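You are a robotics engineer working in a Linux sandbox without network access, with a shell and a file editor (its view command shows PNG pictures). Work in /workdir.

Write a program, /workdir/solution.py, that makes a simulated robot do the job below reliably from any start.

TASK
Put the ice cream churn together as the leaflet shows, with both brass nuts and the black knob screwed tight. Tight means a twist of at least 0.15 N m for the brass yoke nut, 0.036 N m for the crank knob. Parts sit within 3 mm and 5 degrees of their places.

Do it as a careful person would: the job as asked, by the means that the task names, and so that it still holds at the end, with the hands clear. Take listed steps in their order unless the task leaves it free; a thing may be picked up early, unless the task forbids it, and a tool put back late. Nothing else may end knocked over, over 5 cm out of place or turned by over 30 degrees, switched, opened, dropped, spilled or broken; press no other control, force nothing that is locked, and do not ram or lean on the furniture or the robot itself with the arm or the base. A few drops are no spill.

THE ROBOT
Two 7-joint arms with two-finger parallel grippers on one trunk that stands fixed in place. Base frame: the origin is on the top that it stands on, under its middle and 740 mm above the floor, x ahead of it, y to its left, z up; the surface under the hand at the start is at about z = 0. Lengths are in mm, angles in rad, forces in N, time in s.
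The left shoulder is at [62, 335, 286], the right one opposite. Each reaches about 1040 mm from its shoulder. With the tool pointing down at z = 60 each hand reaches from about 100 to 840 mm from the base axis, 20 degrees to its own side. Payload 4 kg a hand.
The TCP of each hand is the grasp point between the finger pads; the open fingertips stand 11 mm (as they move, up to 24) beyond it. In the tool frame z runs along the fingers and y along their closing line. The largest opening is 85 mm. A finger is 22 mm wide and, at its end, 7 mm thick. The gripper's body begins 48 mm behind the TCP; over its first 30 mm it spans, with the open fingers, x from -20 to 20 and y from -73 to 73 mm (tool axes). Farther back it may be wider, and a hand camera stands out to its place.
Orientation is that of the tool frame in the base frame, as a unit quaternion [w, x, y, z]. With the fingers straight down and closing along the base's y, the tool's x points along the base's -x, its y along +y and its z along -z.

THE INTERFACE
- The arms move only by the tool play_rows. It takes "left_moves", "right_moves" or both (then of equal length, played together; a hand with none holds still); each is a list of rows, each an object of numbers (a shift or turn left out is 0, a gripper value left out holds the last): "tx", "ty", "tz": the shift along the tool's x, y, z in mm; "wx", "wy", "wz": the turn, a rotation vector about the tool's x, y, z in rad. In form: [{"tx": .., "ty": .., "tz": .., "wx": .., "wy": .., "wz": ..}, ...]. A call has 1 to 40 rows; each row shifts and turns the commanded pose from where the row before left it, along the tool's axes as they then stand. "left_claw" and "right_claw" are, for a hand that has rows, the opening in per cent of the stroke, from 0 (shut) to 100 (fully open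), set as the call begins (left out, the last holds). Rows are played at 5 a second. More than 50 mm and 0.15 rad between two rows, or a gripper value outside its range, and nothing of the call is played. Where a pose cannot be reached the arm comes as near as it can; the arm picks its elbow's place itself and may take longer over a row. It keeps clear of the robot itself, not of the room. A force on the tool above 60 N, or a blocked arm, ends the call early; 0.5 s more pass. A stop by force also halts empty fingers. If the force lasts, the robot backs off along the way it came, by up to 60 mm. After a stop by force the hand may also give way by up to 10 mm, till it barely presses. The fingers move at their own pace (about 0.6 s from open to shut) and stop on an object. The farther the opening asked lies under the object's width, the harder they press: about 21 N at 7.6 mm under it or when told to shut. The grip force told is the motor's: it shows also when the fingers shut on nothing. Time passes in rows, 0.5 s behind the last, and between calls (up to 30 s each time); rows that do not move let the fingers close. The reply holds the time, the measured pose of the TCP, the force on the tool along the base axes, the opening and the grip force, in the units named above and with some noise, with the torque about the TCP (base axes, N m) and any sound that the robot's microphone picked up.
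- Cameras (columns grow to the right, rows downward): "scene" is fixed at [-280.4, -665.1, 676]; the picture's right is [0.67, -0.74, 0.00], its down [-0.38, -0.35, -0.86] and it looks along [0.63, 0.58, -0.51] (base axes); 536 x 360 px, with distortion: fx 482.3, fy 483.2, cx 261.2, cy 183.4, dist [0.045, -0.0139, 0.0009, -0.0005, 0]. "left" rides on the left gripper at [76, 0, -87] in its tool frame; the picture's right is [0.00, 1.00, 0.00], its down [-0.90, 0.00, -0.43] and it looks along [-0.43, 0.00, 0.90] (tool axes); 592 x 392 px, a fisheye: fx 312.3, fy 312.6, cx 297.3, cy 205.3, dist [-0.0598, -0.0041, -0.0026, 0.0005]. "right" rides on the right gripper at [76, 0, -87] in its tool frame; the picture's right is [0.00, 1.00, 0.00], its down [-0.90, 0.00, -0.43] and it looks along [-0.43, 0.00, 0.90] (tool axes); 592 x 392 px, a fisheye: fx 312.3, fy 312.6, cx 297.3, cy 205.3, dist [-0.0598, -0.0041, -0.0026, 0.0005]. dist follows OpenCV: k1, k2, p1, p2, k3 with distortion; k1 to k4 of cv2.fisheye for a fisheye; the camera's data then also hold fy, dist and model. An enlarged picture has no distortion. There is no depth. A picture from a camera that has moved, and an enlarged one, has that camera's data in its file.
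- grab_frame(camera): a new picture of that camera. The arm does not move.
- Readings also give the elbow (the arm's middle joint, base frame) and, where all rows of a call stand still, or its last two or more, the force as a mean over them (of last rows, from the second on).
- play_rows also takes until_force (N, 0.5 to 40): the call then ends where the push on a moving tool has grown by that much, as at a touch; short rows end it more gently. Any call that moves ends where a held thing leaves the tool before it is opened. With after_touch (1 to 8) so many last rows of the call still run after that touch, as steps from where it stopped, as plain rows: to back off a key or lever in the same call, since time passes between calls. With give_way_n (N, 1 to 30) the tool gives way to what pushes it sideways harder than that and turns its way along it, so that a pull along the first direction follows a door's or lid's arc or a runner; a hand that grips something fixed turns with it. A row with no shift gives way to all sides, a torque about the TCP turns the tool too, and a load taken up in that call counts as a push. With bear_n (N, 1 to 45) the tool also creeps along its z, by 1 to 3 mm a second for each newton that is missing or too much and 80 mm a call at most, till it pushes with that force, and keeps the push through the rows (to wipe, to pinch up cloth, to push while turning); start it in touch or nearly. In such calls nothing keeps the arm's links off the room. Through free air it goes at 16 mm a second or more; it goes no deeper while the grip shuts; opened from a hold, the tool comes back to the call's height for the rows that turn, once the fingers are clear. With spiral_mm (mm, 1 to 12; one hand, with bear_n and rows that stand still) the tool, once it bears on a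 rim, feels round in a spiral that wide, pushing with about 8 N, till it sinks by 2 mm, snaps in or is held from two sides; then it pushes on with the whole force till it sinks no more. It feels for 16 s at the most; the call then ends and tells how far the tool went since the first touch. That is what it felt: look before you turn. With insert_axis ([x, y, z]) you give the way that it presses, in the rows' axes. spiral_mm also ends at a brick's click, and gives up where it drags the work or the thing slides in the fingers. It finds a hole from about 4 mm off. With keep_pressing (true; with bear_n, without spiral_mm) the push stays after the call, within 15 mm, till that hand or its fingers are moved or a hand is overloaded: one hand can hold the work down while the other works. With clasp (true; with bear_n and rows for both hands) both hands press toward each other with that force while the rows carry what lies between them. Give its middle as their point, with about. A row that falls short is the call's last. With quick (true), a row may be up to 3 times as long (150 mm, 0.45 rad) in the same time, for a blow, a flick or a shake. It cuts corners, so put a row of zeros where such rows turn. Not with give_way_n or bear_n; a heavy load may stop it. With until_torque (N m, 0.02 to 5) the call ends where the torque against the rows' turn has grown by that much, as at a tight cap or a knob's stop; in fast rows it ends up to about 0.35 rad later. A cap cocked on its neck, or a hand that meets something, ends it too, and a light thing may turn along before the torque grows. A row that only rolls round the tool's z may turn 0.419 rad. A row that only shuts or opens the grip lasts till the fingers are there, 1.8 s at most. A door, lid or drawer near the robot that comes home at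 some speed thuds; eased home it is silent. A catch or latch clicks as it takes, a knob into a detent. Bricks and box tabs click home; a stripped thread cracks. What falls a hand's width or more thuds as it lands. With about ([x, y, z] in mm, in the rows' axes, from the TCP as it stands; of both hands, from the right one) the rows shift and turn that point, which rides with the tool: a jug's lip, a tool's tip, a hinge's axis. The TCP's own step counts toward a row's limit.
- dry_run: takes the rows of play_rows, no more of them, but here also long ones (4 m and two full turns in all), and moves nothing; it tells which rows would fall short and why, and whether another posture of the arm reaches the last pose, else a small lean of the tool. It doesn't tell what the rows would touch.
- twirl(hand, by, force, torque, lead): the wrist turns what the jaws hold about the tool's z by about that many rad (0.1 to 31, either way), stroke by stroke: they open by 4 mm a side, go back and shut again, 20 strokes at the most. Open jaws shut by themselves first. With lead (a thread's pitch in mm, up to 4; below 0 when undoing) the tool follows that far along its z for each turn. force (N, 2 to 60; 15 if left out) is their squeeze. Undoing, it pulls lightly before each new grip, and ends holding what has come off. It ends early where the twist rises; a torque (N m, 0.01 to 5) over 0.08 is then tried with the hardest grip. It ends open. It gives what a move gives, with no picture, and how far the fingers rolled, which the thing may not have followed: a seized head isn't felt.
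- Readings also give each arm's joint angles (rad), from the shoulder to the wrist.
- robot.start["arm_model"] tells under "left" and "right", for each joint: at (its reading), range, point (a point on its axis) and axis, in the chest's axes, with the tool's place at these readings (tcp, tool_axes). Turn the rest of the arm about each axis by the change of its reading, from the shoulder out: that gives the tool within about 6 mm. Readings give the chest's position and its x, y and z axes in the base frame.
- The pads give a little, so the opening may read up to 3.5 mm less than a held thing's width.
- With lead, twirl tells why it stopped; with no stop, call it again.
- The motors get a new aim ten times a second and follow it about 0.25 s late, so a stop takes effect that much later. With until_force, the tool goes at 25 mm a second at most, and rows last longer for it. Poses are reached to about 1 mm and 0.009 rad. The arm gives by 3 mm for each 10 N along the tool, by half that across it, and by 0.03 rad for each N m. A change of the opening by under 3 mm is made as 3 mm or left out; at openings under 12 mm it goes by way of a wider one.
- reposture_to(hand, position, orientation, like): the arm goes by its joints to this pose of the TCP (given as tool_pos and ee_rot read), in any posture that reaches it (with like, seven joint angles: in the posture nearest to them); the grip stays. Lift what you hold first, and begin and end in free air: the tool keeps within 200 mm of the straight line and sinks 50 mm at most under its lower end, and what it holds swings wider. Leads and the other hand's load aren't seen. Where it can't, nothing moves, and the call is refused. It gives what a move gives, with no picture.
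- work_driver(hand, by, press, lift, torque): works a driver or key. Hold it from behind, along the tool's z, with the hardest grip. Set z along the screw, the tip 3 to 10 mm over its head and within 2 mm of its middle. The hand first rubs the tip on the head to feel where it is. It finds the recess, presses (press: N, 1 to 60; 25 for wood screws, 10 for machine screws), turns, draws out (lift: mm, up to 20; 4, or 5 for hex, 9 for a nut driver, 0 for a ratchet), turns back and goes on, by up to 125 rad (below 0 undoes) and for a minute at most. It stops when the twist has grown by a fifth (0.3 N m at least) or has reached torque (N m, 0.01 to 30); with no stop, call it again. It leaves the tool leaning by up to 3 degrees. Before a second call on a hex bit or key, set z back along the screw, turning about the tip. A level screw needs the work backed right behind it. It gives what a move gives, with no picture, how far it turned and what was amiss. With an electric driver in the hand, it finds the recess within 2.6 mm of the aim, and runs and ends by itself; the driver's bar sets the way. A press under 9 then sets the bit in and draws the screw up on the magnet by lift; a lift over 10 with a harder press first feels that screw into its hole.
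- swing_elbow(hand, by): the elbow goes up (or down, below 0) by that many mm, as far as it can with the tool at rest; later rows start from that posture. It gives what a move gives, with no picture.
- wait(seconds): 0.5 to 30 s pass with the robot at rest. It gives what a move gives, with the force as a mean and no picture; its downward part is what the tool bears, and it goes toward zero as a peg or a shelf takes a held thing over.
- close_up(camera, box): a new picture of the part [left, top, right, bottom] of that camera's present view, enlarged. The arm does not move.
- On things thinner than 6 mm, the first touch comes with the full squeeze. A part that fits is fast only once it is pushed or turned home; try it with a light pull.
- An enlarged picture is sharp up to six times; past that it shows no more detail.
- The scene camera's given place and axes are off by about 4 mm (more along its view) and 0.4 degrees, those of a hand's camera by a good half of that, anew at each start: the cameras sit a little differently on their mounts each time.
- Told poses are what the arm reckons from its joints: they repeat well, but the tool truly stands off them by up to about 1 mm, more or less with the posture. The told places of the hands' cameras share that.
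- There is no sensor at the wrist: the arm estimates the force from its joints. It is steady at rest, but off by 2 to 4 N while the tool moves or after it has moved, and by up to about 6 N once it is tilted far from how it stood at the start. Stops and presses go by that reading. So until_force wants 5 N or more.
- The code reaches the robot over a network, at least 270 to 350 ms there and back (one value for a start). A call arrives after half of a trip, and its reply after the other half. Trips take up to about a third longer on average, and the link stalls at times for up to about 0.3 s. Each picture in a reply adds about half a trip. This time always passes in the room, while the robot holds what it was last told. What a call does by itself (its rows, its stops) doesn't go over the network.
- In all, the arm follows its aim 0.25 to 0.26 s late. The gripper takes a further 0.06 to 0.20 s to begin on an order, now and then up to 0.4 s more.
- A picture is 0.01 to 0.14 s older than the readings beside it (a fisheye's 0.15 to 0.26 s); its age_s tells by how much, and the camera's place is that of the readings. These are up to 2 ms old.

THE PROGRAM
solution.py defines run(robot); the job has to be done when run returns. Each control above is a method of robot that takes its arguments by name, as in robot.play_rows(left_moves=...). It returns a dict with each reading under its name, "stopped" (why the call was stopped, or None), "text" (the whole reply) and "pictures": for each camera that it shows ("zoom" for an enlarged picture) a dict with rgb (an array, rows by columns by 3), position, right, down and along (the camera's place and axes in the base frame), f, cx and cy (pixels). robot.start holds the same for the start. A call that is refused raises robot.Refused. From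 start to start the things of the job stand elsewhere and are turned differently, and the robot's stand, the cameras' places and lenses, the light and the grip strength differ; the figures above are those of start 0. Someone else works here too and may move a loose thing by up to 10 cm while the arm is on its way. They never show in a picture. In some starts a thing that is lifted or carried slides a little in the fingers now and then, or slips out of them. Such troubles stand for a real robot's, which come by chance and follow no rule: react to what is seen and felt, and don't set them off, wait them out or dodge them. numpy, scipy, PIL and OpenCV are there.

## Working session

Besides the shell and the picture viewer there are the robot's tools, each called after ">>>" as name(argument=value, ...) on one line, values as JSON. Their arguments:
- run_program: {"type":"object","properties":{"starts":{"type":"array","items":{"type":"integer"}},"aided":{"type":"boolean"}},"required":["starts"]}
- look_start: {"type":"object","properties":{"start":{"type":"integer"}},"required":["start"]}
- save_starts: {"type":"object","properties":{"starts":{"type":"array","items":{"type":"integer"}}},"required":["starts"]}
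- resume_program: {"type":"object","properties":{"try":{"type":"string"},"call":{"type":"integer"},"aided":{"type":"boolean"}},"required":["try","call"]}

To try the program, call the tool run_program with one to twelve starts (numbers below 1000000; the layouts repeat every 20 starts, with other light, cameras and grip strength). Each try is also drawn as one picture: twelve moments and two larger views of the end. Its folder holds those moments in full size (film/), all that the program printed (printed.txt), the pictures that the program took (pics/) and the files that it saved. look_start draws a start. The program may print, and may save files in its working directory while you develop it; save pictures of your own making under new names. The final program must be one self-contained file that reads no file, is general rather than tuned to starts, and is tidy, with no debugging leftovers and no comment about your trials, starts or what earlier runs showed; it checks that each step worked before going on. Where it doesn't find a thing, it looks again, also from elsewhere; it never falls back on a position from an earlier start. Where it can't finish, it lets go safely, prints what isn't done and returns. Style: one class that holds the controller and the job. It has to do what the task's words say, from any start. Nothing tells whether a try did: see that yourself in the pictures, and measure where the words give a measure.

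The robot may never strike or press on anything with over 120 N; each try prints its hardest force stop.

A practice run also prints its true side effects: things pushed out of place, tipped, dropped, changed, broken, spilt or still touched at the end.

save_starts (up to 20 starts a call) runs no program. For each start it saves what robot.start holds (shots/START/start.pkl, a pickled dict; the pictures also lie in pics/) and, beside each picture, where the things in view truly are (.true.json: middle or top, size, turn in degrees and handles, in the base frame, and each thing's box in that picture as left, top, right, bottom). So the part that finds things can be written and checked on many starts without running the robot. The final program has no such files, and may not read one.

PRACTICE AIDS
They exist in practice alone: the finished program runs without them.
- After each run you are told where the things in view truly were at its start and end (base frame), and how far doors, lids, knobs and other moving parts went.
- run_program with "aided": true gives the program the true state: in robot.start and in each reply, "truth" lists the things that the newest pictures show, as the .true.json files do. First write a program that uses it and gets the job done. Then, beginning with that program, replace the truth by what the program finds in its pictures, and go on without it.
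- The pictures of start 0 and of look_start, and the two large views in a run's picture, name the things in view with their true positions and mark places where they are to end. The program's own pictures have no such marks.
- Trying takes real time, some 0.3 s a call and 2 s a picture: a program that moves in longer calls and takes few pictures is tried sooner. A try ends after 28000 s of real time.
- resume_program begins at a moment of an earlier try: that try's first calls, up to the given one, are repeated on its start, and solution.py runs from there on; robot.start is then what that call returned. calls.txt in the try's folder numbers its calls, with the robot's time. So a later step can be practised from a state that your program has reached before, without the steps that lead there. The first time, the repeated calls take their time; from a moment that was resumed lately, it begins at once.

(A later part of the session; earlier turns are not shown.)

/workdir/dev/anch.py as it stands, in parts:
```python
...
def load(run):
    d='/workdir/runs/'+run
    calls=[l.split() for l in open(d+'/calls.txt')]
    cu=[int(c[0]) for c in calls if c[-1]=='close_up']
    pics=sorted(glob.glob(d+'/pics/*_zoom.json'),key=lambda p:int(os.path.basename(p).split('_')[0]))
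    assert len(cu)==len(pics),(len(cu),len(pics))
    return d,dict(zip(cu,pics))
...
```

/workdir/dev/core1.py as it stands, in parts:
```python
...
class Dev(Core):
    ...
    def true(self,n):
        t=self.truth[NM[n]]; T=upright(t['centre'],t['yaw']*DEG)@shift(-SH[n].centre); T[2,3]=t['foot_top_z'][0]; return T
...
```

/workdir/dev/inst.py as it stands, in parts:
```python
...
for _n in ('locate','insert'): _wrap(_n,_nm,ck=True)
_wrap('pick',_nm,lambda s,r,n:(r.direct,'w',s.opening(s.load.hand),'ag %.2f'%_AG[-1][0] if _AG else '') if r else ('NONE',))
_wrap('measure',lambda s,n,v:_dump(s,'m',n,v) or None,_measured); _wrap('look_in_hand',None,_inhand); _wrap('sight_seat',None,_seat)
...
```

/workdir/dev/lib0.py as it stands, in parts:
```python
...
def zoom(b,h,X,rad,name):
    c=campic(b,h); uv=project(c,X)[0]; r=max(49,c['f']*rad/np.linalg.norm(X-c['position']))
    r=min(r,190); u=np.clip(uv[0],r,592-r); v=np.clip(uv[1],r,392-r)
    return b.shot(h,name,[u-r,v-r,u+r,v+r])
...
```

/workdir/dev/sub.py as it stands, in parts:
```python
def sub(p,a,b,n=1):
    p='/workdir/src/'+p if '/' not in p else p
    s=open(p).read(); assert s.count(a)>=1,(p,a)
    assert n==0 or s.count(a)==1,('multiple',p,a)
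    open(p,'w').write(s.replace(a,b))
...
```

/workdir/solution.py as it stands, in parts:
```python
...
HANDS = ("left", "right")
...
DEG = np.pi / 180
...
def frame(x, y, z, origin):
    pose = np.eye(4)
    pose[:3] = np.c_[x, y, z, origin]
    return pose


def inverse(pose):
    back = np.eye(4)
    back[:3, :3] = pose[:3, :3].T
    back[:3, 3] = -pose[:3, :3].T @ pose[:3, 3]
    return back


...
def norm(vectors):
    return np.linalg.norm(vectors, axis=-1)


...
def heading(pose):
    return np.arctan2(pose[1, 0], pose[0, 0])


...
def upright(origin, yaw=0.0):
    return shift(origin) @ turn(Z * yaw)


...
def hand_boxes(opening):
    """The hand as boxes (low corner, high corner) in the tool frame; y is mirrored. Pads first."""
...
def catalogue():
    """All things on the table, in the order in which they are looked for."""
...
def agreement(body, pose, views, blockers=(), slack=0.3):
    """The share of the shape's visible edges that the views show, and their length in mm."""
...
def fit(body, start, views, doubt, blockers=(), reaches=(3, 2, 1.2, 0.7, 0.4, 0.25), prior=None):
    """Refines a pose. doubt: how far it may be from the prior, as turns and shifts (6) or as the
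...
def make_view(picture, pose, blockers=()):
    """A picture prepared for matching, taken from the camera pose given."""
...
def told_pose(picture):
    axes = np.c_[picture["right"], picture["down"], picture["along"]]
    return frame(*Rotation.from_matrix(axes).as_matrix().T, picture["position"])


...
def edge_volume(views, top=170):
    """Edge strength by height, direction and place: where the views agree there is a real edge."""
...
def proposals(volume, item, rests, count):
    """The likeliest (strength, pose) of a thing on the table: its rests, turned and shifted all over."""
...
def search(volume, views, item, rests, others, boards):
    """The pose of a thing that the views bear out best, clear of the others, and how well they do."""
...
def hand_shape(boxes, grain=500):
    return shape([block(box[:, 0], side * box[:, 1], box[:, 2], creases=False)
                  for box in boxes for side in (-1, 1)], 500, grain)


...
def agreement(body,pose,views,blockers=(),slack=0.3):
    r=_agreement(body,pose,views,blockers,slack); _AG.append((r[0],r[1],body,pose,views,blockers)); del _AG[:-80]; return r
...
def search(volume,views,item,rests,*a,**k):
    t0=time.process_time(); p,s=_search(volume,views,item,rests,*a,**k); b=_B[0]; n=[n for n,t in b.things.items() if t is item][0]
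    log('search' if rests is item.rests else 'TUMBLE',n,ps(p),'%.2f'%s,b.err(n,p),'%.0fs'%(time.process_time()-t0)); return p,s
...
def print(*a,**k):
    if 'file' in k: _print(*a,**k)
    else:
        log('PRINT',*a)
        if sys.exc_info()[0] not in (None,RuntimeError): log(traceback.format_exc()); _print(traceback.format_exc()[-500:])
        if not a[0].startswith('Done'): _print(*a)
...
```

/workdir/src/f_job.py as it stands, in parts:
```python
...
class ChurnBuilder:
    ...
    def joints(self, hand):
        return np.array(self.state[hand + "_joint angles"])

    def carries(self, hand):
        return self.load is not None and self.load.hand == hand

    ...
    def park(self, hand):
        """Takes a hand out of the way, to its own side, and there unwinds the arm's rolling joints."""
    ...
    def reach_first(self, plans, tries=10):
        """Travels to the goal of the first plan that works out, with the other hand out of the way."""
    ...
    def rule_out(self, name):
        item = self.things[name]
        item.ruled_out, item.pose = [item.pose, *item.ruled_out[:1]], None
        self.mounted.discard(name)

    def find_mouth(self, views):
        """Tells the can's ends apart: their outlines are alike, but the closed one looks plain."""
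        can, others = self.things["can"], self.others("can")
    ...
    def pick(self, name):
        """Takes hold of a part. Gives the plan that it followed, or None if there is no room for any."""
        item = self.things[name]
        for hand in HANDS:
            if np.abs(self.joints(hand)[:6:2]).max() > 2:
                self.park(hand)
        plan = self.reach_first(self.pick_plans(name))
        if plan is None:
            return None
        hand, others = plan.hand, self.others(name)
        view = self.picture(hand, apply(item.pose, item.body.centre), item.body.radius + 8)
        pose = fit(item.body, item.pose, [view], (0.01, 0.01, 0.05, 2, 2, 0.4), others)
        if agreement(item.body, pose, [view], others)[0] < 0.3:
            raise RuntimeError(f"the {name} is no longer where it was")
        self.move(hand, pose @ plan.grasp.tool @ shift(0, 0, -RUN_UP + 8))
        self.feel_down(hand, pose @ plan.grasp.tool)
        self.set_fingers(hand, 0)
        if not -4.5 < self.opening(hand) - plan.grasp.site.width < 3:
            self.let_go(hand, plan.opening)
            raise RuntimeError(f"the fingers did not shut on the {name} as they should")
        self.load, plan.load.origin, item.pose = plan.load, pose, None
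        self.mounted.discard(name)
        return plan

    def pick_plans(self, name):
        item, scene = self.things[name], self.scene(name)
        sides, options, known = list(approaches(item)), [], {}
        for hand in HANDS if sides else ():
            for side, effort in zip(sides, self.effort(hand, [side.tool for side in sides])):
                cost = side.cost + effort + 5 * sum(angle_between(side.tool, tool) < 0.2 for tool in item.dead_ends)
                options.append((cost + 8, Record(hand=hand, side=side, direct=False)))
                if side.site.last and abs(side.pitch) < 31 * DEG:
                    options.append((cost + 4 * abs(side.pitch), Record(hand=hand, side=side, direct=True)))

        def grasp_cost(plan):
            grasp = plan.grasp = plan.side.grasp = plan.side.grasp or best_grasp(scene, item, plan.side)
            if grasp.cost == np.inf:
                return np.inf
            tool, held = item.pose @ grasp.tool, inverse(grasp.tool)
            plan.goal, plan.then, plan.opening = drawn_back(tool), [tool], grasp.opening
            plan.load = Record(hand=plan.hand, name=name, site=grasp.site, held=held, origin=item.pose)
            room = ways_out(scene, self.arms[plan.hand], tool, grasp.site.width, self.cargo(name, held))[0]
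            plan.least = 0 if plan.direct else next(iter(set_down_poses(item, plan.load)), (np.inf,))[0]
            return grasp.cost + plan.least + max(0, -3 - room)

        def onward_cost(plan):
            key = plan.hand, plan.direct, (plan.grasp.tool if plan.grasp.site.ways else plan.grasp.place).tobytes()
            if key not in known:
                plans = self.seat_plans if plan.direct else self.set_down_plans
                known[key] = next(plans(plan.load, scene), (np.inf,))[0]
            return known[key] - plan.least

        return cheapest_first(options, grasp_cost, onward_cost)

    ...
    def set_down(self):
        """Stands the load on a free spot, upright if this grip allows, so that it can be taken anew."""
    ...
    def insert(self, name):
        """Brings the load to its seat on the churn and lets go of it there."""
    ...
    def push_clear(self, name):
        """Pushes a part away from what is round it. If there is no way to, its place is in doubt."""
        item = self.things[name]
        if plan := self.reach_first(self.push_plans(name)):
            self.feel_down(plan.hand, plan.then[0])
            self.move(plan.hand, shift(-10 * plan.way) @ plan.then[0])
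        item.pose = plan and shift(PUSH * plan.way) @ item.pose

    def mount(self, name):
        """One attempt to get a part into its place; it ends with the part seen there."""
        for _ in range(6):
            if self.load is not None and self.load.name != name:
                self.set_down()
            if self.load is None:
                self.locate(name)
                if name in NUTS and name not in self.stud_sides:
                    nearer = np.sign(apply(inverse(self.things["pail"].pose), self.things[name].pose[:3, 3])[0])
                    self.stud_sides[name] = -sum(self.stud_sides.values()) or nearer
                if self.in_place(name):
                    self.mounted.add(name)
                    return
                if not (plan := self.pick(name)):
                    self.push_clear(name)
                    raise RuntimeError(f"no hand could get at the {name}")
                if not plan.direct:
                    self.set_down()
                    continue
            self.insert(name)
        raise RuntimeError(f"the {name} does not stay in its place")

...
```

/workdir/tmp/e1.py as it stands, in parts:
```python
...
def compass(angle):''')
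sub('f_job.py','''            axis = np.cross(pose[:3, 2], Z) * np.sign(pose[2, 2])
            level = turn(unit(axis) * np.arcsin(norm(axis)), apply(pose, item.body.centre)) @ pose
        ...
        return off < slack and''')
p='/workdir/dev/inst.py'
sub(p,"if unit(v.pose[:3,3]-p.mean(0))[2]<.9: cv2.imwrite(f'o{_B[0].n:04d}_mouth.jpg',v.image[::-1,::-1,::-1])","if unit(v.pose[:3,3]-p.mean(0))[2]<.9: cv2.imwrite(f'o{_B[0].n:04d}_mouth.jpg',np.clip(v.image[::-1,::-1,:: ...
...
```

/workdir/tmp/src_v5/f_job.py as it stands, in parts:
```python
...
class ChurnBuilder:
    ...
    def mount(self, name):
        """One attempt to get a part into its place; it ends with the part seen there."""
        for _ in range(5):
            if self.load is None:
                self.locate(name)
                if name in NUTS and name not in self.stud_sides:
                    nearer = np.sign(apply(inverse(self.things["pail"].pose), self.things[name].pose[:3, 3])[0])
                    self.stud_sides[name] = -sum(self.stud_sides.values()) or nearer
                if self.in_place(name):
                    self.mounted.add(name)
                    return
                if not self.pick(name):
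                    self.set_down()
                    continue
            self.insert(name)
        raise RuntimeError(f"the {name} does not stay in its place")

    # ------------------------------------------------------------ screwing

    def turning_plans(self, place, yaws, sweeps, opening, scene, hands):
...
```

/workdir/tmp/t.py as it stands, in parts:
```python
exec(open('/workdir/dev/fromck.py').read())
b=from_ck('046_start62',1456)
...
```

```bash
cd /workdir; cat > tmp/ed.py <<'EOF'
import sys; sys.path.insert(0,'/workdir/dev')
from sub import *
f='f_job.py'
sub(f,'''    def carries(self, hand):
''','''    def wound_up(self, hand):
        """Whether one of the arm's rolling joints is near its end."""
        return np.abs(self.joints(hand)[:6:2]).max() > 2

    def carries(self, hand):
''')
sub(f,'''        """Takes hold of a part. Gives the plan that it followed, or None if there is no room for any."""
        item = self.things[name]
        for hand in HANDS:
            if np.abs(self.joints(hand)[:6:2]).max() > 2:
                self.park(hand)
        plan = self.reach_first(self.pick_plans(name))
        if plan is None:
            return None
''','''        """Takes hold of a part. Tells whether there was room to."""
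        item = self.things[name]
        for _ in range(2):
            for hand in filter(self.wound_up, HANDS):
                self.park(hand)
            plan = self.reach_first(self.pick_plans(name))
            if plan is None:
                return False
            if not self.wound_up(plan.hand):
                break
''')
sub(f,'''        self.mounted.discard(name)
        return plan

    def pick_plans''','''        self.mounted.discard(name)
        return True

    def pick_plans''')
sub(f,'''plan.load = Record(hand=plan.hand, name=name, site=grasp.site, held=held, origin=item.pose)''',
'''plan.load = Record(hand=plan.hand, name=name, site=grasp.site, held=held, origin=item.pose,
                               direct=plan.direct)''')
sub(f,'''            if self.load is not None and self.load.name != name:
                self.set_down()
            if self.load is None:
''','''            if self.load is None:
''')
sub(f,'''                if not (plan := self.pick(name)):
                    self.push_clear(name)
                    raise RuntimeError(f"no hand could get at the {name}")
                if not plan.direct:
                    self.set_down()
                    continue
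            self.insert(name)
''','''                if not self.pick(name):
                    self.push_clear(name)
                    raise RuntimeError(f"no hand could get at the {name}")
            if self.load.name == name and self.load.direct:
                self.insert(name)
            else:
                self.set_down()
''')
sub(f,'''    def pick_plans(self, name):
''','''    def pick_plans(self, name):
        """Ways to take a part: directly in a grip that mounts it, or in one to set it down better."""
''')
sub('/workdir/dev/inst.py',"(r.direct,'w',s.opening","(s.load.direct,'w',s.opening")
EOF
python3 tmp/ed.py && dev/build.sh && awk 'length>120' src/*.py; python3 -m pyflakes solution.py 2>/dev/null; grep -n "plan.direct\|\.direct" dev/*.py | head; cp -r src tmp/src_v7; cp solution.py tmp/clean_v7.py; cat runs/041_start104/printed.txt | head -30; ls runs/041_start104 | head
```

```text
2000 solution.py
dev/chain.py:40:        if p.direct: return k,out
dev/inst.py:140:    return r.hand,ps(r.goal),*((f'pitch {r.side.pitch/DEG:.0f} direct {r.direct} open {r.opening:.0f} w {r.grasp.site.width}',) if hasattr(r,'side') else ())
dev/inst.py:144:_wrap('pick',_nm,lambda s,r,n:(s.load.direct,'w',s.opening(s.load.hand),'ag %.2f'%_AG[-1][0] if _AG else '') if r else ('NONE',))
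dev/plan1.py:20:        else: out.append(f"{n} {c:.1f}{p.hand[0]}"+(f" p{p.side.pitch/DEG:.0f}" if abs(p.side.pitch)>.01 else '')+('' if p.direct else f' STAGE el{np.arcsin(-p.goal[2,2])/DEG:.0f}')+(' narrow' if p.opening-p.grasp.site.width<10 else '')+(f' {time.time()-t0:.0f}s' if time.time()-t0>3 else '')+(f" tip{apply(p.grasp.tool,Z*fingertip(p.grasp.site.width))[2]:.1f}" if s=='0' else ''))
dev/stress.py:10:        if plan.direct: log('DIRECT after',k); return
Done: find the parts.
Done: mount the can.
Done: mount the dasher.
Done: mount the cover.
Done: mount the yoke.
Done: tighten the first nut.
Setback: the second nut is no longer where it was.
Done: tighten the second nut.
Done: tighten the first nut.
Done: mount the crank.
Done: tighten the knob.
Done: set the crank across the yoke.
The churn is put together.
calls.txt
film
film.png
pics
printed.txt
solution.py
```

>>> run_program(starts=[120,121,122,123,124,125])

```text
start 120: the program ran to its end; ended at 2335 s after 1103 calls; force stops 0; side effects: none; picture: runs/048_start120/film.png
truly, at the start (base frame, mm): ice cream pail middle [293.0, -42.0, 72.0], turned 21.0 degrees; cream can middle [333.0, 259.0, 63.0], turned 179.0 degrees; ice cream dasher middle [355.0, 164.0, 92.0], turned -110.0 degrees; can cover middle [249.0, 254.0, 21.0], turned -36.0 degrees; churn yoke middle [396.0, -364.0, 23.0], turned 142.0 degrees; ice cream crank middle [446.0, -227.0, 12.0], turned -88.0 degrees; brass yoke nut middle [252.0, 160.0, 18.0], turned 9.0 degrees; brass yoke nut middle [250.0, -184.0, 18.0], turned 35.0 degrees; crank knob middle [237.0, -264.0, 24.0], turned -94.0 degrees; right churn board middle [296.0, -279.0, 5.0], turned -94.0 degrees; churn leaflet middle [565.0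, -40.0, 133.0], turned -90.0 degrees; left churn board middle [311.0, 203.0, 5.0], turned -91.0 degrees
truly, at the end (base frame, mm): ice cream pail middle [293.0, -42.0, 72.0], turned 21.0 degrees; cream can middle [293.0, -43.0, 68.0], turned 169.0 degrees; ice cream dasher middle [294.0, -42.0, 102.0], turned -168.0 degrees; can cover middle [293.0, -42.0, 128.0], turned -31.0 degrees; churn yoke middle [293.0, -42.0, 142.0], turned -159.0 degrees; ice cream crank middle [303.0, -67.0, 180.0], turned -70.0 degrees; brass yoke nut middle [375.0, -11.0, 138.0], turned -87.0 degrees; brass yoke nut middle [211.0, -73.0, 138.0], turned -77.0 degrees; crank knob middle [294.0, -42.0, 186.0], turned -26.0 degrees; small yellow t-shirt middle [433.0, 429.0, 38.0], its own corners (two of the hem, then the upper outer ends) [[433.0, 418.0, 27.0], [447.0, 436.0, 5.0], [374.0, 452.0, 5.0], [515.0, 470.0, 7.0]], the middle of its top edge [440.0, 491.0, 5.0], 18% lying open; ironing basket middle [430.0, 437.0, 23.0], turned 0.0 degrees
Done: find the parts.
Done: mount the can.
Done: mount the dasher.
Done: mount the cover.
Done: mount the yoke.
Done: tighten the first nut.
Done: tighten the second nut.
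Done: tighten the first nut.
Done: mount the crank.
Done: tighten the knob.
Done: set the crank across the yoke.
The churn is put together.

start 121: the program ran to its end; ended at 2390 s after 1117 calls; force stops 0; side effects: none; picture: runs/048_start121/film.png
truly, at the start (base frame, mm): ice cream pail middle [212.0, 7.0, 72.0], turned -161.0 degrees; cream can middle [310.0, 269.0, 63.0], turned 20.0 degrees; ice cream dasher middle [432.0, 188.0, 77.0], turned -84.0 degrees; can cover middle [169.0, 299.0, 21.0], turned -108.0 degrees; churn yoke middle [306.0, -290.0, 23.0], turned -178.0 degrees; ice cream crank middle [382.0, -194.0, 21.0], turned 88.0 degrees; brass yoke nut middle [242.0, 162.0, 18.0], turned 6.0 degrees; brass yoke nut middle [184.0, -134.0, 18.0], turned -19.0 degrees; crank knob middle [222.0, -224.0, 24.0], turned 79.0 degrees; churn leaflet middle [516.0, 10.0, 133.0], turned -90.0 degrees; right churn board middle [254.0, -222.0, 5.0], turned -91.0 degrees; left churn board middle [255.0, 245.0, 5.0], turned -90.0 degrees
truly, at the end (base frame, mm): ice cream pail middle [212.0, 7.0, 72.0], turned -161.0 degrees; cream can middle [212.0, 6.0, 68.0], turned 18.0 degrees; ice cream dasher middle [211.0, 6.0, 102.0], turned -170.0 degrees; can cover middle [211.0, 6.0, 128.0], turned -108.0 degrees; churn yoke middle [211.0, 6.0, 142.0], turned -161.0 degrees; ice cream crank middle [219.0, -20.0, 180.0], turned -72.0 degrees; brass yoke nut middle [295.0, 35.0, 138.0], turned 10.0 degrees; brass yoke nut middle [129.0, -21.0, 138.0], turned -104.0 degrees; crank knob middle [211.0, 6.0, 186.0], turned -19.0 degrees; small yellow t-shirt middle [383.0, 480.0, 38.0], its own corners (two of the hem, then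 the upper outer ends) [[383.0, 468.0, 27.0], [397.0, 486.0, 5.0], [324.0, 502.0, 5.0], [465.0, 520.0, 7.0]], the middle of its top edge [390.0, 541.0, 5.0], 18% lying open; ironing basket middle [380.0, 487.0, 23.0], turned 0.0 degrees
Done: find the parts.
Done: mount the can.
Setback: the dasher did not go home.
Done: mount the dasher.
Done: mount the cover.
Done: mount the yoke.
Done: tighten the first nut.
Done: tighten the second nut.
Done: tighten the first nut.
Done: mount the crank.
Done: tighten the knob.
Done: set the crank across the yoke.
The churn is put together.

start 122: the program ran to its end; ended at 2425 s after 1135 calls; force stops 0; side effects: none; picture: runs/048_start122/film.png
truly, at the start (base frame, mm): ice cream pail middle [248.0, 109.0, 72.0], turned -30.0 degrees; cream can middle [352.0, 421.0, 63.0], turned -28.0 degrees; ice cream dasher middle [315.0, 295.0, 92.0], turned -90.0 degrees; can cover middle [218.0, 405.0, 21.0], turned -80.0 degrees; churn yoke middle [304.0, -191.0, 27.0], turned 173.0 degrees; ice cream crank middle [316.0, -91.0, 30.0], turned -18.0 degrees; brass yoke nut middle [172.0, 300.0, 18.0], turned -83.0 degrees; brass yoke nut middle [240.0, -102.0, 18.0], turned -4.0 degrees; crank knob middle [163.0, -124.0, 24.0], turned 28.0 degrees; churn leaflet middle [489.0, 96.0, 133.0], turned -90.0 degrees; right churn board middle [255.0, -125.0, 5.0], turned -90.0 degrees; left churn board middle [255.0, 345.0, 5.0], turned -90.0 degrees; small yellow t-shirt middle [383.0, 580.0, 38.0], its own corners (two of the hem, then the upper outer ends) [[383.0, 568.0, 27.0], [397.0, 586.0, 5.0], [324.0, 602.0, 5.0], [465.0, 620.0, 7.0]], the middle of its top edge [390.0, 641.0, 5.0], 18% lying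 open; ironing basket middle [380.0, 587.0, 23.0], turned 0.0 degrees
truly, at the end (base frame, mm): ice cream pail middle [248.0, 110.0, 72.0], turned -30.0 degrees; cream can middle [247.0, 110.0, 68.0], turned -26.0 degrees; ice cream dasher middle [247.0, 110.0, 102.0], turned -38.0 degrees; can cover middle [247.0, 110.0, 128.0], turned -85.0 degrees; churn yoke middle [247.0, 110.0, 142.0], turned 151.0 degrees; ice cream crank middle [261.0, 134.0, 180.0], turned 60.0 degrees; brass yoke nut middle [171.0, 153.0, 138.0], turned -138.0 degrees; brass yoke nut middle [324.0, 66.0, 138.0], turned -12.0 degrees; crank knob middle [247.0, 110.0, 186.0], turned -161.0 degrees; small yellow t-shirt middle [383.0, 580.0, 38.0], its own corners (two of the hem, then the upper outer ends) [[383.0, 568.0, 27.0], [397.0, 586.0, 5.0], [324.0, 602.0, 5.0], [465.0, 620.0, 7.0]], the middle of its top edge [390.0, 641.0, 5.0], 18% lying open; ironing basket middle [380.0, 587.0, 23.0], turned 0.0 degrees
Done: find the parts.
Done: mount the can.
Done: mount the dasher.
Done: mount the cover.
Done: mount the yoke.
Setback: the left hand met something on its way.
Done: tighten the first nut.
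Done: tighten the second nut.
Done: tighten the first nut.
Done: mount the crank.
Done: tighten the knob.
Done: set the crank across the yoke.
The churn is put together.

start 123: the program ran to its end; ended at 2986 s after 1419 calls; force stops 0; side effects: none; picture: runs/048_start123/film.png
truly, at the start (base frame, mm): ice cream pail middle [322.0, 132.0, 72.0], turned 12.0 degrees; cream can middle [536.0, 450.0, 29.0], turned 96.0 degrees; ice cream dasher middle [396.0, 314.0, 92.0], turned -124.0 degrees; can cover middle [250.0, 402.0, 21.0], turned -130.0 degrees; churn yoke middle [345.0, -176.0, 27.0], turned 2.0 degrees; ice cream crank middle [402.0, -15.0, 30.0], turned 9.0 degrees; brass yoke nut middle [268.0, 256.0, 18.0], turned -139.0 degrees; brass yoke nut middle [291.0, -47.0, 18.0], turned -111.0 degrees; crank knob middle [280.0, -108.0, 24.0], turned -88.0 degrees; left churn board middle [355.0, 345.0, 5.0], turned -90.0 degrees; right churn board middle [340.0, -116.0, 5.0], turned -88.0 degrees; small yellow t-shirt middle [483.0, 579.0, 38.0], its own corners (two of the hem, then the upper outer ends) [[483.0, 568.0, 27.0], [497.0, 586.0, 5.0], [424.0, 602.0, 5.0], [565.0, 620.0, 7.0]], the middle of its top edge [490.0, 641.0, 5.0], 18% lying open; churn leaflet middle [599.0, 134.0, 133.0], turned -89.0 degrees; ironing basket middle [480.0, 587.0, 23.0], turned 0.0 degrees
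truly, at the end (base frame, mm): ice cream pail middle [322.0, 132.0, 72.0], turned 12.0 degrees; cream can middle [323.0, 132.0, 68.0], turned -36.0 degrees; ice cream dasher middle [322.0, 132.0, 102.0], turned 4.0 degrees; can cover middle [322.0, 132.0, 128.0], turned -131.0 degrees; churn yoke middle [322.0, 132.0, 142.0], turned 12.0 degrees; ice cream crank middle [316.0, 158.0, 180.0], turned 102.0 degrees; brass yoke nut middle [408.0, 150.0, 138.0], turned 141.0 degrees; brass yoke nut middle [236.0, 114.0, 138.0], turned 146.0 degrees; crank knob middle [322.0, 132.0, 186.0], turned 158.0 degrees; small yellow t-shirt middle [483.0, 580.0, 38.0], its own corners (two of the hem, then the upper outer ends) [[484.0, 568.0, 27.0], [497.0, 586.0, 5.0], [424.0, 602.0, 5.0], [565.0, 620.0, 7.0]], the middle of its top edge [490.0, 641.0, 5.0], 18% lying open; ironing basket middle [480.0, 587.0, 23.0], turned 0.0 degrees
Setback: the pail is not to be seen.
Setback: the pail is not to be seen.
Setback: the pail is not to be seen.
Setback: the pail is not to be seen.
Done: find the parts.
Done: mount the can.
Done: mount the dasher.
Done: mount the cover.
Done: mount the yoke.
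Done: tighten the first nut.
Done: tighten the second nut.
Done: tighten the first nut.
Done: mount the crank.
Setback: the place for the knob is not where it was.
Done: tighten the knob.
Done: set the crank across the yoke.
The churn is put together.

start 124: the program ran to its end; ended at 2212 s after 993 calls; force stops 0; side effects: none; picture: runs/048_start124/film.png
truly, at the start (base frame, mm): ice cream pail middle [258.0, 95.0, 72.0], turned 166.0 degrees; cream can middle [386.0, 436.0, 63.0], turned -73.0 degrees; ice cream dasher middle [335.0, 260.0, 92.0], turned 38.0 degrees; can cover middle [245.0, 410.0, 21.0], turned 113.0 degrees; churn yoke middle [329.0, -223.0, 27.0], turned -176.0 degrees; ice cream crank middle [389.0, -56.0, 30.0], turned 0.0 degrees; brass yoke nut middle [224.0, 261.0, 18.0], turned -107.0 degrees; brass yoke nut middle [218.0, -84.0, 18.0], turned -35.0 degrees; crank knob middle [310.0, -53.0, 24.0], turned 107.0 degrees; churn leaflet middle [568.0, 183.0, 133.0], turned -90.0 degrees; left churn board middle [305.0, 345.0, 5.0], turned -90.0 degrees; right churn board middle [305.0, -125.0, 5.0], turned -90.0 degrees; small yellow t-shirt middle [433.0, 579.0, 38.0], its own corners (two of the hem, then the upper outer ends) [[433.0, 568.0, 27.0], [447.0, 586.0, 5.0], [374.0, 602.0, 5.0], [515.0, 620.0, 7.0]], the middle of its top edge [440.0, 641.0, 5.0], 18% lying open; ironing basket middle [430.0, 587.0, 23.0], turned 0.0 degrees
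truly, at the end (base frame, mm): ice cream pail middle [258.0, 95.0, 72.0], turned 167.0 degrees; cream can middle [258.0, 95.0, 68.0], turned -71.0 degrees; ice cream dasher middle [258.0, 94.0, 102.0], turned -113.0 degrees; can cover middle [258.0, 95.0, 128.0], turned 98.0 degrees; churn yoke middle [258.0, 95.0, 142.0], turned 167.0 degrees; ice cream crank middle [251.0, 68.0, 180.0], turned -104.0 degrees; brass yoke nut middle [173.0, 115.0, 138.0], turned -150.0 degrees; brass yoke nut middle [344.0, 74.0, 138.0], turned 11.0 degrees; crank knob middle [258.0, 94.0, 186.0], turned 106.0 degrees; small yellow t-shirt middle [433.0, 579.0, 38.0], its own corners (two of the hem, then the upper outer ends) [[433.0, 568.0, 27.0], [447.0, 586.0, 5.0], [374.0, 602.0, 5.0], [515.0, 620.0, 7.0]], the middle of its top edge [440.0, 641.0, 5.0], 18% lying open; ironing basket middle [430.0, 587.0, 23.0], turned 0.0 degrees
Done: find the parts.
Done: mount the can.
Done: mount the dasher.
Done: mount the cover.
Done: mount the yoke.
Done: tighten the first nut.
Done: tighten the second nut.
Done: tighten the first nut.
Done: mount the crank.
Done: tighten the knob.
Done: set the crank across the yoke.
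The churn is put together.

start 125: the program ran to its end; ended at 2665 s after 1252 calls; force stops 0; side effects: none; picture: runs/048_start125/film.png
truly, at the start (base frame, mm): ice cream pail middle [305.0, 63.0, 72.0], turned 91.0 degrees; cream can middle [460.0, 370.0, 63.0], turned -22.0 degrees; ice cream dasher middle [468.0, 261.0, 92.0], turned 97.0 degrees; can cover middle [300.0, 319.0, 21.0], turned -169.0 degrees; churn yoke middle [357.0, -235.0, 27.0], turned 0.0 degrees; ice cream crank middle [458.0, -157.0, 30.0], turned 88.0 degrees; brass yoke nut middle [294.0, 254.0, 18.0], turned -10.0 degrees; brass yoke nut middle [365.0, -78.0, 18.0], turned 53.0 degrees; crank knob middle [267.0, -86.0, 24.0], turned 55.0 degrees; left churn board middle [368.0, 291.0, 5.0], turned -93.0 degrees; small yellow t-shirt middle [483.0, 529.0, 38.0], its own corners (two of the hem, then the upper outer ends) [[483.0, 518.0, 27.0], [497.0, 536.0, 5.0], [424.0, 552.0, 5.0], [565.0, 570.0, 7.0]], the middle of its top edge [490.0, 591.0, 5.0], 18% lying open; ironing basket middle [480.0, 537.0, 23.0], turned 0.0 degrees; churn leaflet middle [615.0, 60.0, 133.0], turned -90.0 degrees; right churn board middle [355.0, -175.0, 5.0], turned -90.0 degrees
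truly, at the end (base frame, mm): ice cream pail middle [305.0, 62.0, 72.0], turned 91.0 degrees; cream can middle [305.0, 62.0, 68.0], turned -23.0 degrees; ice cream dasher middle [304.0, 62.0, 102.0], turned 173.0 degrees; can cover middle [305.0, 61.0, 128.0], turned -172.0 degrees; churn yoke middle [305.0, 61.0, 142.0], turned -89.0 degrees; ice cream crank middle [331.0, 62.0, 180.0], turned 0.0 degrees; brass yoke nut middle [304.0, 150.0, 138.0], turned -125.0 degrees; brass yoke nut middle [306.0, -26.0, 138.0], turned 10.0 degrees; crank knob middle [304.0, 62.0, 186.0], turned -97.0 degrees; small yellow t-shirt middle [483.0, 529.0, 38.0], its own corners (two of the hem, then the upper outer ends) [[483.0, 518.0, 27.0], [497.0, 536.0, 5.0], [424.0, 552.0, 5.0], [565.0, 570.0, 7.0]], the middle of its top edge [490.0, 591.0, 5.0], 18% lying open; ironing basket middle [480.0, 537.0, 23.0], turned 0.0 degrees
Done: find the parts.
Done: mount the can.
Setback: the dasher slipped out of the fingers.
Done: mount the dasher.
Done: mount the cover.
Done: mount the yoke.
Done: tighten the first nut.
Done: tighten the second nut.
Done: tighten the first nut.
Setback: the crank slipped out of the fingers.
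Done: mount the crank.
Done: tighten the knob.
Done: set the crank across the yoke.
The churn is put together.
```

```bash
cd /workdir; ls runs/048_start123/pics | head -30; head -30 runs/048_start123/calls.txt | cut -c1-200; cat runs/048_start123/pics/$(ls runs/048_start123/pics | grep json | sed -n 5p)
```

```text
000_left.json
000_left.png
000_right.json
000_right.png
000_scene.json
000_scene.png
014_zoom.json
014_zoom.png
020_zoom.json
020_zoom.png
026_zoom.json
026_zoom.png
032_zoom.json
032_zoom.png
038_zoom.json
038_zoom.png
044_zoom.json
044_zoom.png
050_zoom.json
050_zoom.png
060_zoom.json
060_zoom.png
066_zoom.json
066_zoom.png
072_zoom.json
072_zoom.png
078_zoom.json
078_zoom.png
084_zoom.json
084_zoom.png
1 0.9 s dry_run
2 5.5 s play_rows
3 6.7 s play_rows
4 7.1 s dry_run
5 13.5 s play_rows
6 14.5 s play_rows
7 15.0 s dry_run
8 17.4 s play_rows
9 18.5 s play_rows
10 19.9 s wait
11 20.4 s close_up
12 21.1 s dry_run
13 23.5 s play_rows
14 25.4 s play_rows
15 26.9 s wait
16 27.2 s close_up
17 27.9 s dry_run
18 29.8 s play_rows
19 30.9 s play_rows
20 32.2 s wait
21 32.6 s close_up
22 33.2 s dry_run
23 34.9 s play_rows
24 36.0 s play_rows
25 37.5 s wait
26 37.9 s close_up
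27 38.5 s dry_run
28 40.3 s play_rows
29 41.5 s play_rows
30 42.8 s wait
{"position": [441.1, -297.1, 447.4], "right": [-0.4954, -0.8686, 0.0045], "down": [-0.8541, 0.4882, 0.1797], "along": [-0.1583, 0.0852, -0.9837], "f": 519.6, "cx": 294.0, "cy": 432.6, "age_s": 0.192}
```

View /workdir/runs/048_start123/film.png

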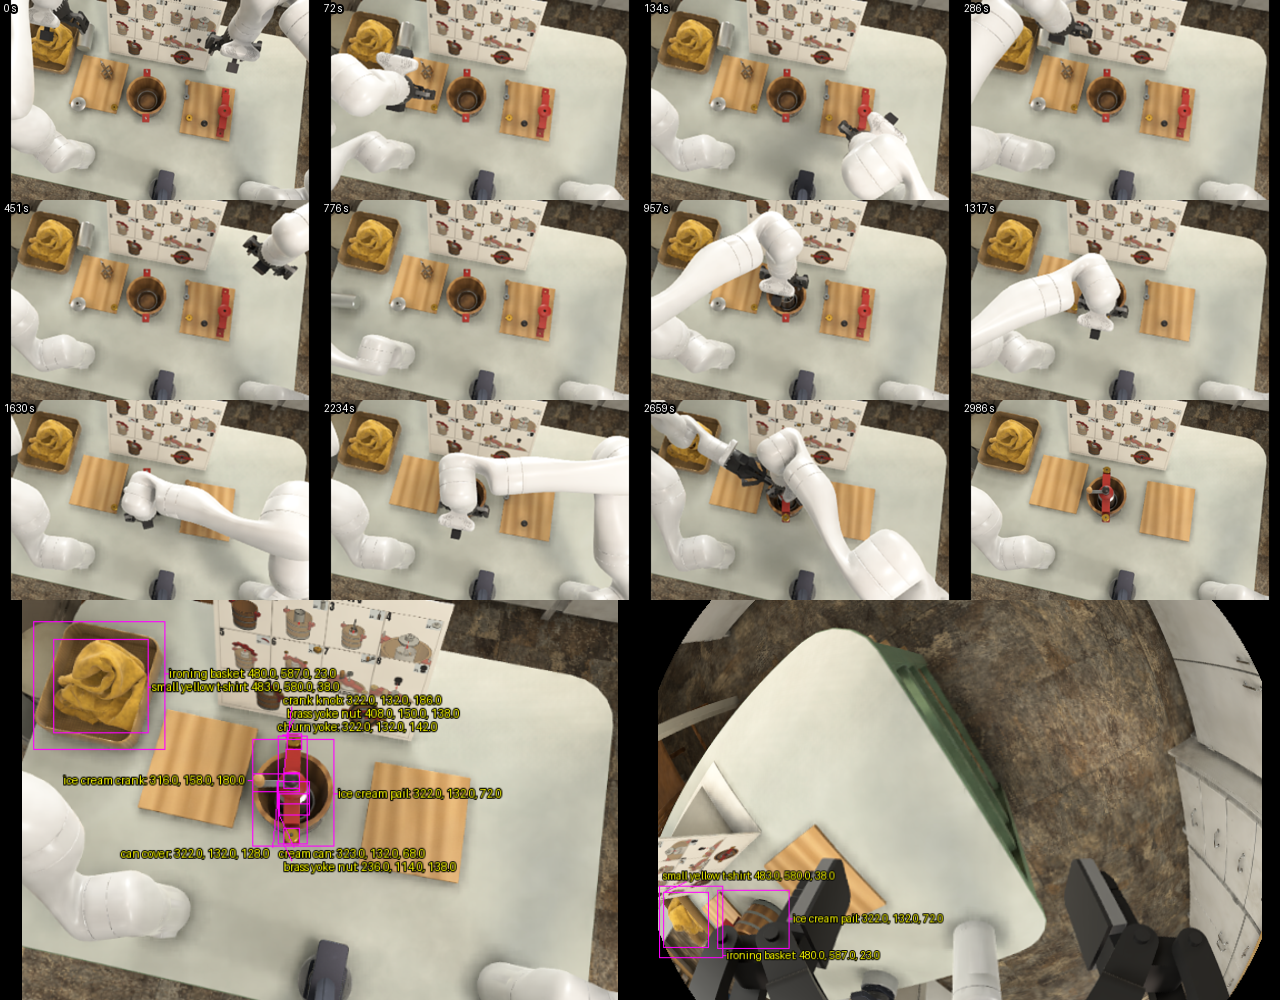

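```bash
cd /workdir; cat > tmp/pail123.py <<'EOF'
import sys,glob,json; sys.path.insert(0,'/workdir')
from solution import *
import solution as S
np.set_printoptions(precision=2,suppress=True,linewidth=200)
run=sys.argv[1]; true=[float(x) for x in sys.argv[2].split(',')]
def load(f):
    p=json.load(open(f)); p['rgb']=cv2.imread(f[:-4]+'png')[:,:,::-1]
    pose=told_pose(p)
    mount=frame(Y,np.array([-.9,0,-.43])/norm([.9,.43]),np.array([-.43,0,.9])/norm([.9,.43]),(76,0,-87))
    v=make_view(p,pose,[(hand_shape(hand_boxes(85)[:5]),pose@inverse(mount),.5)]); v.told=pose; v.f=f; return v
fs=sorted(glob.glob(f'runs/{run}/pics/*zoom.json'),key=lambda f:int(f.split('/')[-1].split('_')[0]))
things=catalogue(); item=things['pail']; T=upright((true[0],true[1],0),true[2]*DEG)
for k in range(int(sys.argv[3])):
    views=[load(f) for f in fs[12*k:12*k+12]]
    vol=edge_volume(views)
    pr=proposals(vol,item,item.rests,240)
    print(k,'props',[(round(s,2),p[:2,3].round(),round(heading(p)/DEG)) for s,p in pr[:5]])
    p,s=search(vol,views,item,item.rests,[],())
    print('  search',p[:3,3],heading(p)/DEG,s, 'noise',views[5].noise)
    near=sorted(views,key=lambda v:norm(v.pose[:2,3]-T[:2,3]))[:6]
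    q=fit(item.body,T,near,(0.002, 0.002, 0.1, 3, 3, 0.5))
    print('  true fit',q[:3,3],heading(q)/DEG,agreement(item.body,q,near))
    for v in near:
        r=fit(item.body,T,[v],(0.002, 0.002, 0.1, 5, 5, 5)); print('     ',v.f[-13:],v.pose[:3,3],r[:3,3]-T[:3,3],'%.2f'%agreement(item.body,r,[v])[0],'%.2f'%agreement(item.body,q,[v])[0])
EOF
python3 tmp/pail123.py 048_start123 322,132,12 5
```

```text
0 props [(np.float64(0.14), array([324., 131.]), 9), (np.float64(0.1), array([484., 573.]), 157), (np.float64(0.09), array([482., 583.]), 5), (np.float64(0.09), array([ 320., -527.]), 34), (np.float64(0.09), array([ 348., -519.]), 153)]
  search [323.26 131.27   0.62] 9.559171604670386 0.4704560437256551 noise 1.9686698913574219
  true fit [322.91 131.45   0.54] 13.747723671574443 (np.float64(0.3234544572879079), np.float64(6655.296984314151))
      050_zoom.json [300.3 100.8 447.4] [1.49 1.78 5.56] 0.87 0.27
      060_zoom.json [441.8 180.3 448.5] [ 1.37 -3.9   2.21] 0.84 0.28
      066_zoom.json [301.  260.3 449.1] [ 2.29 -3.43  2.58] 0.80 0.37
      044_zoom.json [439.3  19.5 448.2] [0.77 2.18 4.91] 0.72 0.35
      038_zoom.json [301.2 -59.  447.9] [0.97 0.26 2.41] 0.42 0.35
      072_zoom.json [440.8 340.8 448.3] [ 1.96 -3.75  2.68] 0.73 0.29
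1 props [(np.float64(0.14), array([324., 136.]), 50), (np.float64(0.09), array([ 508., -494.]), 171), (np.float64(0.09), array([ 512., -532.]), 34), (np.float64(0.09), array([ 464., -482.]), 128), (np.float64(0.08), array([ 510., -520.]), 84)]
  search [324.58 135.02   0.12] 49.80091053732952 0.42896082070386654 noise 1.8961224555969238
  true fit [322.46 133.23   0.48] 12.621742277869249 (np.float64(0.33226971342084516), np.float64(5450.861560789281))
      141_zoom.json [232.5 180.4 447.6] [ 2.29 -2.55  2.67] 0.87 0.23
      125_zoom.json [232.1  20.6 447.5] [0.71 1.   3.47] 0.44 0.37
      130_zoom.json [479.6 101.2 448. ] [1.02 1.98 5.5 ] 0.79 0.47
      147_zoom.json [480.8 260.4 448.4] [ 1.6  -3.96  2.25] 0.78 0.25
      152_zoom.json [231.8 340.9 448.7] [ 2.35 -1.44  4.06] 0.75 0.25
      119_zoom.json [478.4 -59.2 448.2] [ 0.19 -0.29  5.27] 0.57 0.54
2 props [(np.float64(0.14), array([324., 134.]), 9), (np.float64(0.09), array([ 510., -520.]), 84), (np.float64(0.09), array([ 512., -500.]), 173), (np.float64(0.08), array([ 502., -474.]), 25), (np.float64(0.08), array([446., 566.]), 80)]
  search [323.33 133.41   0.03] 8.169693395430123 0.4605785527482833 noise 1.8406323194503784
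  true fit [322.03 132.84   0.42] 12.429055417549739 (np.float64(0.3397154598670502), np.float64(5437.6602410492205))
      215_zoom.json [231.6 180.5 448.4] [ 2.12 -2.95  3.03] 0.87 0.22
      200_zoom.json [231.1  21.2 448.1] [1.68 1.99 5.41] 0.83 0.38
      205_zoom.json [480.5 101.3 448.5] [0.77 1.39 5.32] 0.76 0.49
      221_zoom.json [480.5 261.  448.7] [ 1.58 -3.77  2.17] 0.78 0.26
      226_zoom.json [231.  341.2 447.8] [ 0.98 -0.98  1.24] 0.36 0.27
      194_zoom.json [480.3 -59.8 448.5] [ 0.57 -1.06  6.81] 0.61 0.51
3 props [(np.float64(0.14), array([325., 134.]), 9), (np.float64(0.09), array([ 513., -524.]), 80), (np.float64(0.09), array([ 485., -500.]), 16), (np.float64(0.08), array([243., 400.]), 52), (np.float64(0.08), array([ 483., -490.]), 153)]
  search [323.79 133.57   0.15] 8.05921032364371 0.45986058333827845 noise 1.890061378479004
  true fit [322.03 132.97   0.24] 12.373757488839706 (np.float64(0.34304461722009943), np.float64(5440.095780894051))
      288_zoom.json [232.1 179.8 448.3] [ 2.01 -3.16  2.87] 0.86 0.21
      273_zoom.json [230.8  21.5 447.7] [1.77 2.05 5.06] 0.83 0.38
      278_zoom.json [481.2 101.4 447.3] [0.82 1.53 5.23] 0.76 0.50
      293_zoom.json [481.7 262.  449.1] [ 1.51 -3.96  2.24] 0.78 0.25
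      299_zoom.json [231.7 339.5 448.3] [ 0.37  0.38 -3.75] 0.37 0.31
      268_zoom.json [480.4 -59.5 448.4] [ 0.43 -0.83  5.91] 0.59 0.51
4 props [(np.float64(0.14), array([324., 129.]), 14), (np.float64(0.09), array([ 508., -497.]), 171), (np.float64(0.09), array([496., 523.]), 148), (np.float64(0.08), array([ 484., -523.]), 34), (np.float64(0.08), array([ 510., -523.]), 109)]
  search [324.79 129.67   0.94] 11.62262117960326 0.5929716025490814 noise 1.820349931716919
  true fit [322.45 132.47   0.9 ] 12.763063114053583 (np.float64(0.3494781955525016), np.float64(5450.00144760714))
      360_zoom.json [231.8 181.4 448.4] [ 2.07 -2.19  2.54] 0.86 0.28
      345_zoom.json [230.5  21.2 448.2] [1.35 2.04 5.48] 0.83 0.39
      351_zoom.json [479.6 101.  448.5] [0.81 1.45 5.23] 0.77 0.43
      366_zoom.json [481.1 260.  447.8] [ 1.61 -4.15  2.39] 0.78 0.27
      371_zoom.json [231.2 339.5 448.6] [ 1.73 -0.57  6.18] 0.74 0.29
      340_zoom.json [479.4 -59.9 448.6] [-0.1  -0.66  5.06] 0.58 0.51
```

```bash
cd /workdir; for f in runs/0[34]*/log.txt; do grep -m1 "search pail" $f | awk '{print $(NF>0?8:8)}' ; done | tr '\n' ' '; echo; for f in runs/0[34]*/log.txt; do grep -m1 "search leaflet" $f | sed 's/.*) \([0-9.]*\).*/\1/' ; done | sort | tr '\n' ' '; echo;  for f in runs/0[34]*/log.txt; do grep -m1 "search pail" $f | sed 's/.*) \([0-9.]*\).*/\1/' ; done | sort | tr '\n' ' '; grep -n "stopped\|force" runs/048_start122/calls.txt | head -40
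```

```text
h19) h85) h3) h172) h173) h156) h84) h23) h85) h75) h85) h156) h75) h21) h2) h83) h23) h22) h12) h2) h22) h3) h173) h156) h21) h150) h167) h91) h2) h156) h83) h83) h82) h23) h150) h166) h21) h89) h3) h171) h85) h175) 
0.51 0.60 0.61 0.61 0.62 0.62 0.64 0.64 0.64 0.66 0.67 0.68 0.69 0.70 0.70 0.71 0.71 0.71 0.72 0.73 0.74 0.74 0.76 0.77 0.77 0.77 0.78 0.78 0.79 0.79 0.80 0.80 0.80 0.81 0.82 0.82 0.83 0.84 0.84 0.88 0.89 0.97 
0.52 0.56 0.58 0.60 0.62 0.63 0.65 0.70 0.74 0.74 0.75 0.75 0.76 0.77 0.80 0.82 0.84 0.85 0.86 0.87 0.87 0.87 0.88 0.88 0.89 0.89 0.90 0.91 0.92 0.92 0.92 0.92 0.92 0.93 0.94 0.94 0.95 0.96 0.97 0.97 1.03 1.07 
```

```bash
cd /workdir; sed -n 560,640p runs/048_start122/calls.txt | cut -c1-150 | awk '{printf "%s; ", $0} END {print ""}'; ls runs/048_start122/film; cat runs/048_start122/printed.txt
```

```text
560 950.1 s wait; 561 950.5 s close_up; 562 951.0 s close_up; 563 951.6 s dry_run; 564 959.2 s play_rows; 565 960.2 s play_rows; 566 961.5 s wait; 567 961.9 s close_up; 568 962.4 s close_up; 569 965.9 s dry_run; 570 969.7 s play_rows; 571 970.7 s play_rows; 572 975.0 s reposture_to; 573 975.3 s dry_run; 574 975.6 s dry_run; 575 983.3 s play_rows; 576 984.3 s play_rows; 577 987.6 s play_rows; 578 989.0 s play_rows; 579 996.8 s play_rows; 580 997.8 s play_rows; 581 1002.8 s play_rows; 582 1004.0 s play_rows; 583 1011.8 s play_rows; 584 1012.9 s play_rows; 585 1018.0 s play_rows; 586 1019.3 s play_rows; 587 1027.1 s play_rows; 588 1028.3 s play_rows; 589 1033.4 s play_rows; 590 1034.7 s play_rows; 591 1042.5 s play_rows; 592 1043.5 s play_rows; 593 1048.4 s play_rows; 594 1049.6 s play_rows; 595 1057.4 s play_rows; 596 1058.4 s play_rows; 597 1063.4 s play_rows; 598 1064.7 s play_rows; 599 1072.5 s play_rows; 600 1073.5 s play_rows; 601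 1078.5 s play_rows; 602 1079.8 s play_rows; 603 1087.6 s play_rows; 604 1088.6 s play_rows; 605 1093.6 s play_rows; 606 1094.9 s play_rows; 607 1102.7 s play_rows; 608 1103.7 s play_rows; 609 1108.8 s play_rows; 610 1110.0 s play_rows; 611 1117.8 s play_rows; 612 1118.8 s play_rows; 613 1123.8 s play_rows; 614 1125.1 s play_rows; 615 1132.8 s play_rows; 616 1133.9 s play_rows; 617 1138.9 s play_rows; 618 1140.2 s play_rows; 619 1147.9 s play_rows; 620 1148.9 s play_rows; 621 1153.9 s play_rows; 622 1155.2 s play_rows; 623 1156.2 s play_rows; 624 1156.6 s dry_run; 625 1158.0 s play_rows; 626 1162.7 s play_rows; 627 1163.7 s play_rows; 628 1165.0 s wait; 629 1165.4 s close_up; 630 1165.9 s close_up; 631 1166.4 s dry_run; 632 1169.7 s play_rows; 633 1170.7 s play_rows; 634 1172.0 s wait; 635 1172.3 s close_up; 636 1172.8 s close_up; 637 1173.4 s dry_run; 638 1176.6 s play_rows; 639 1177.8 s play_rows; 640 1179.1 s wait; 
00_0s.png
01_53s.png
02_102s.png
03_221s.png
04_364s.png
05_574s.png
06_798s.png
07_1057s.png
08_1308s.png
09_1613s.png
10_1998s.png
11_2425s.png
Done: find the parts.
Done: mount the can.
Done: mount the dasher.
Done: mount the cover.
Done: mount the yoke.
Setback: the left hand met something on its way.
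Done: tighten the first nut.
Done: tighten the second nut.
Done: tighten the first nut.
Done: mount the crank.
Done: tighten the knob.
Done: set the crank across the yoke.
The churn is put together.
```

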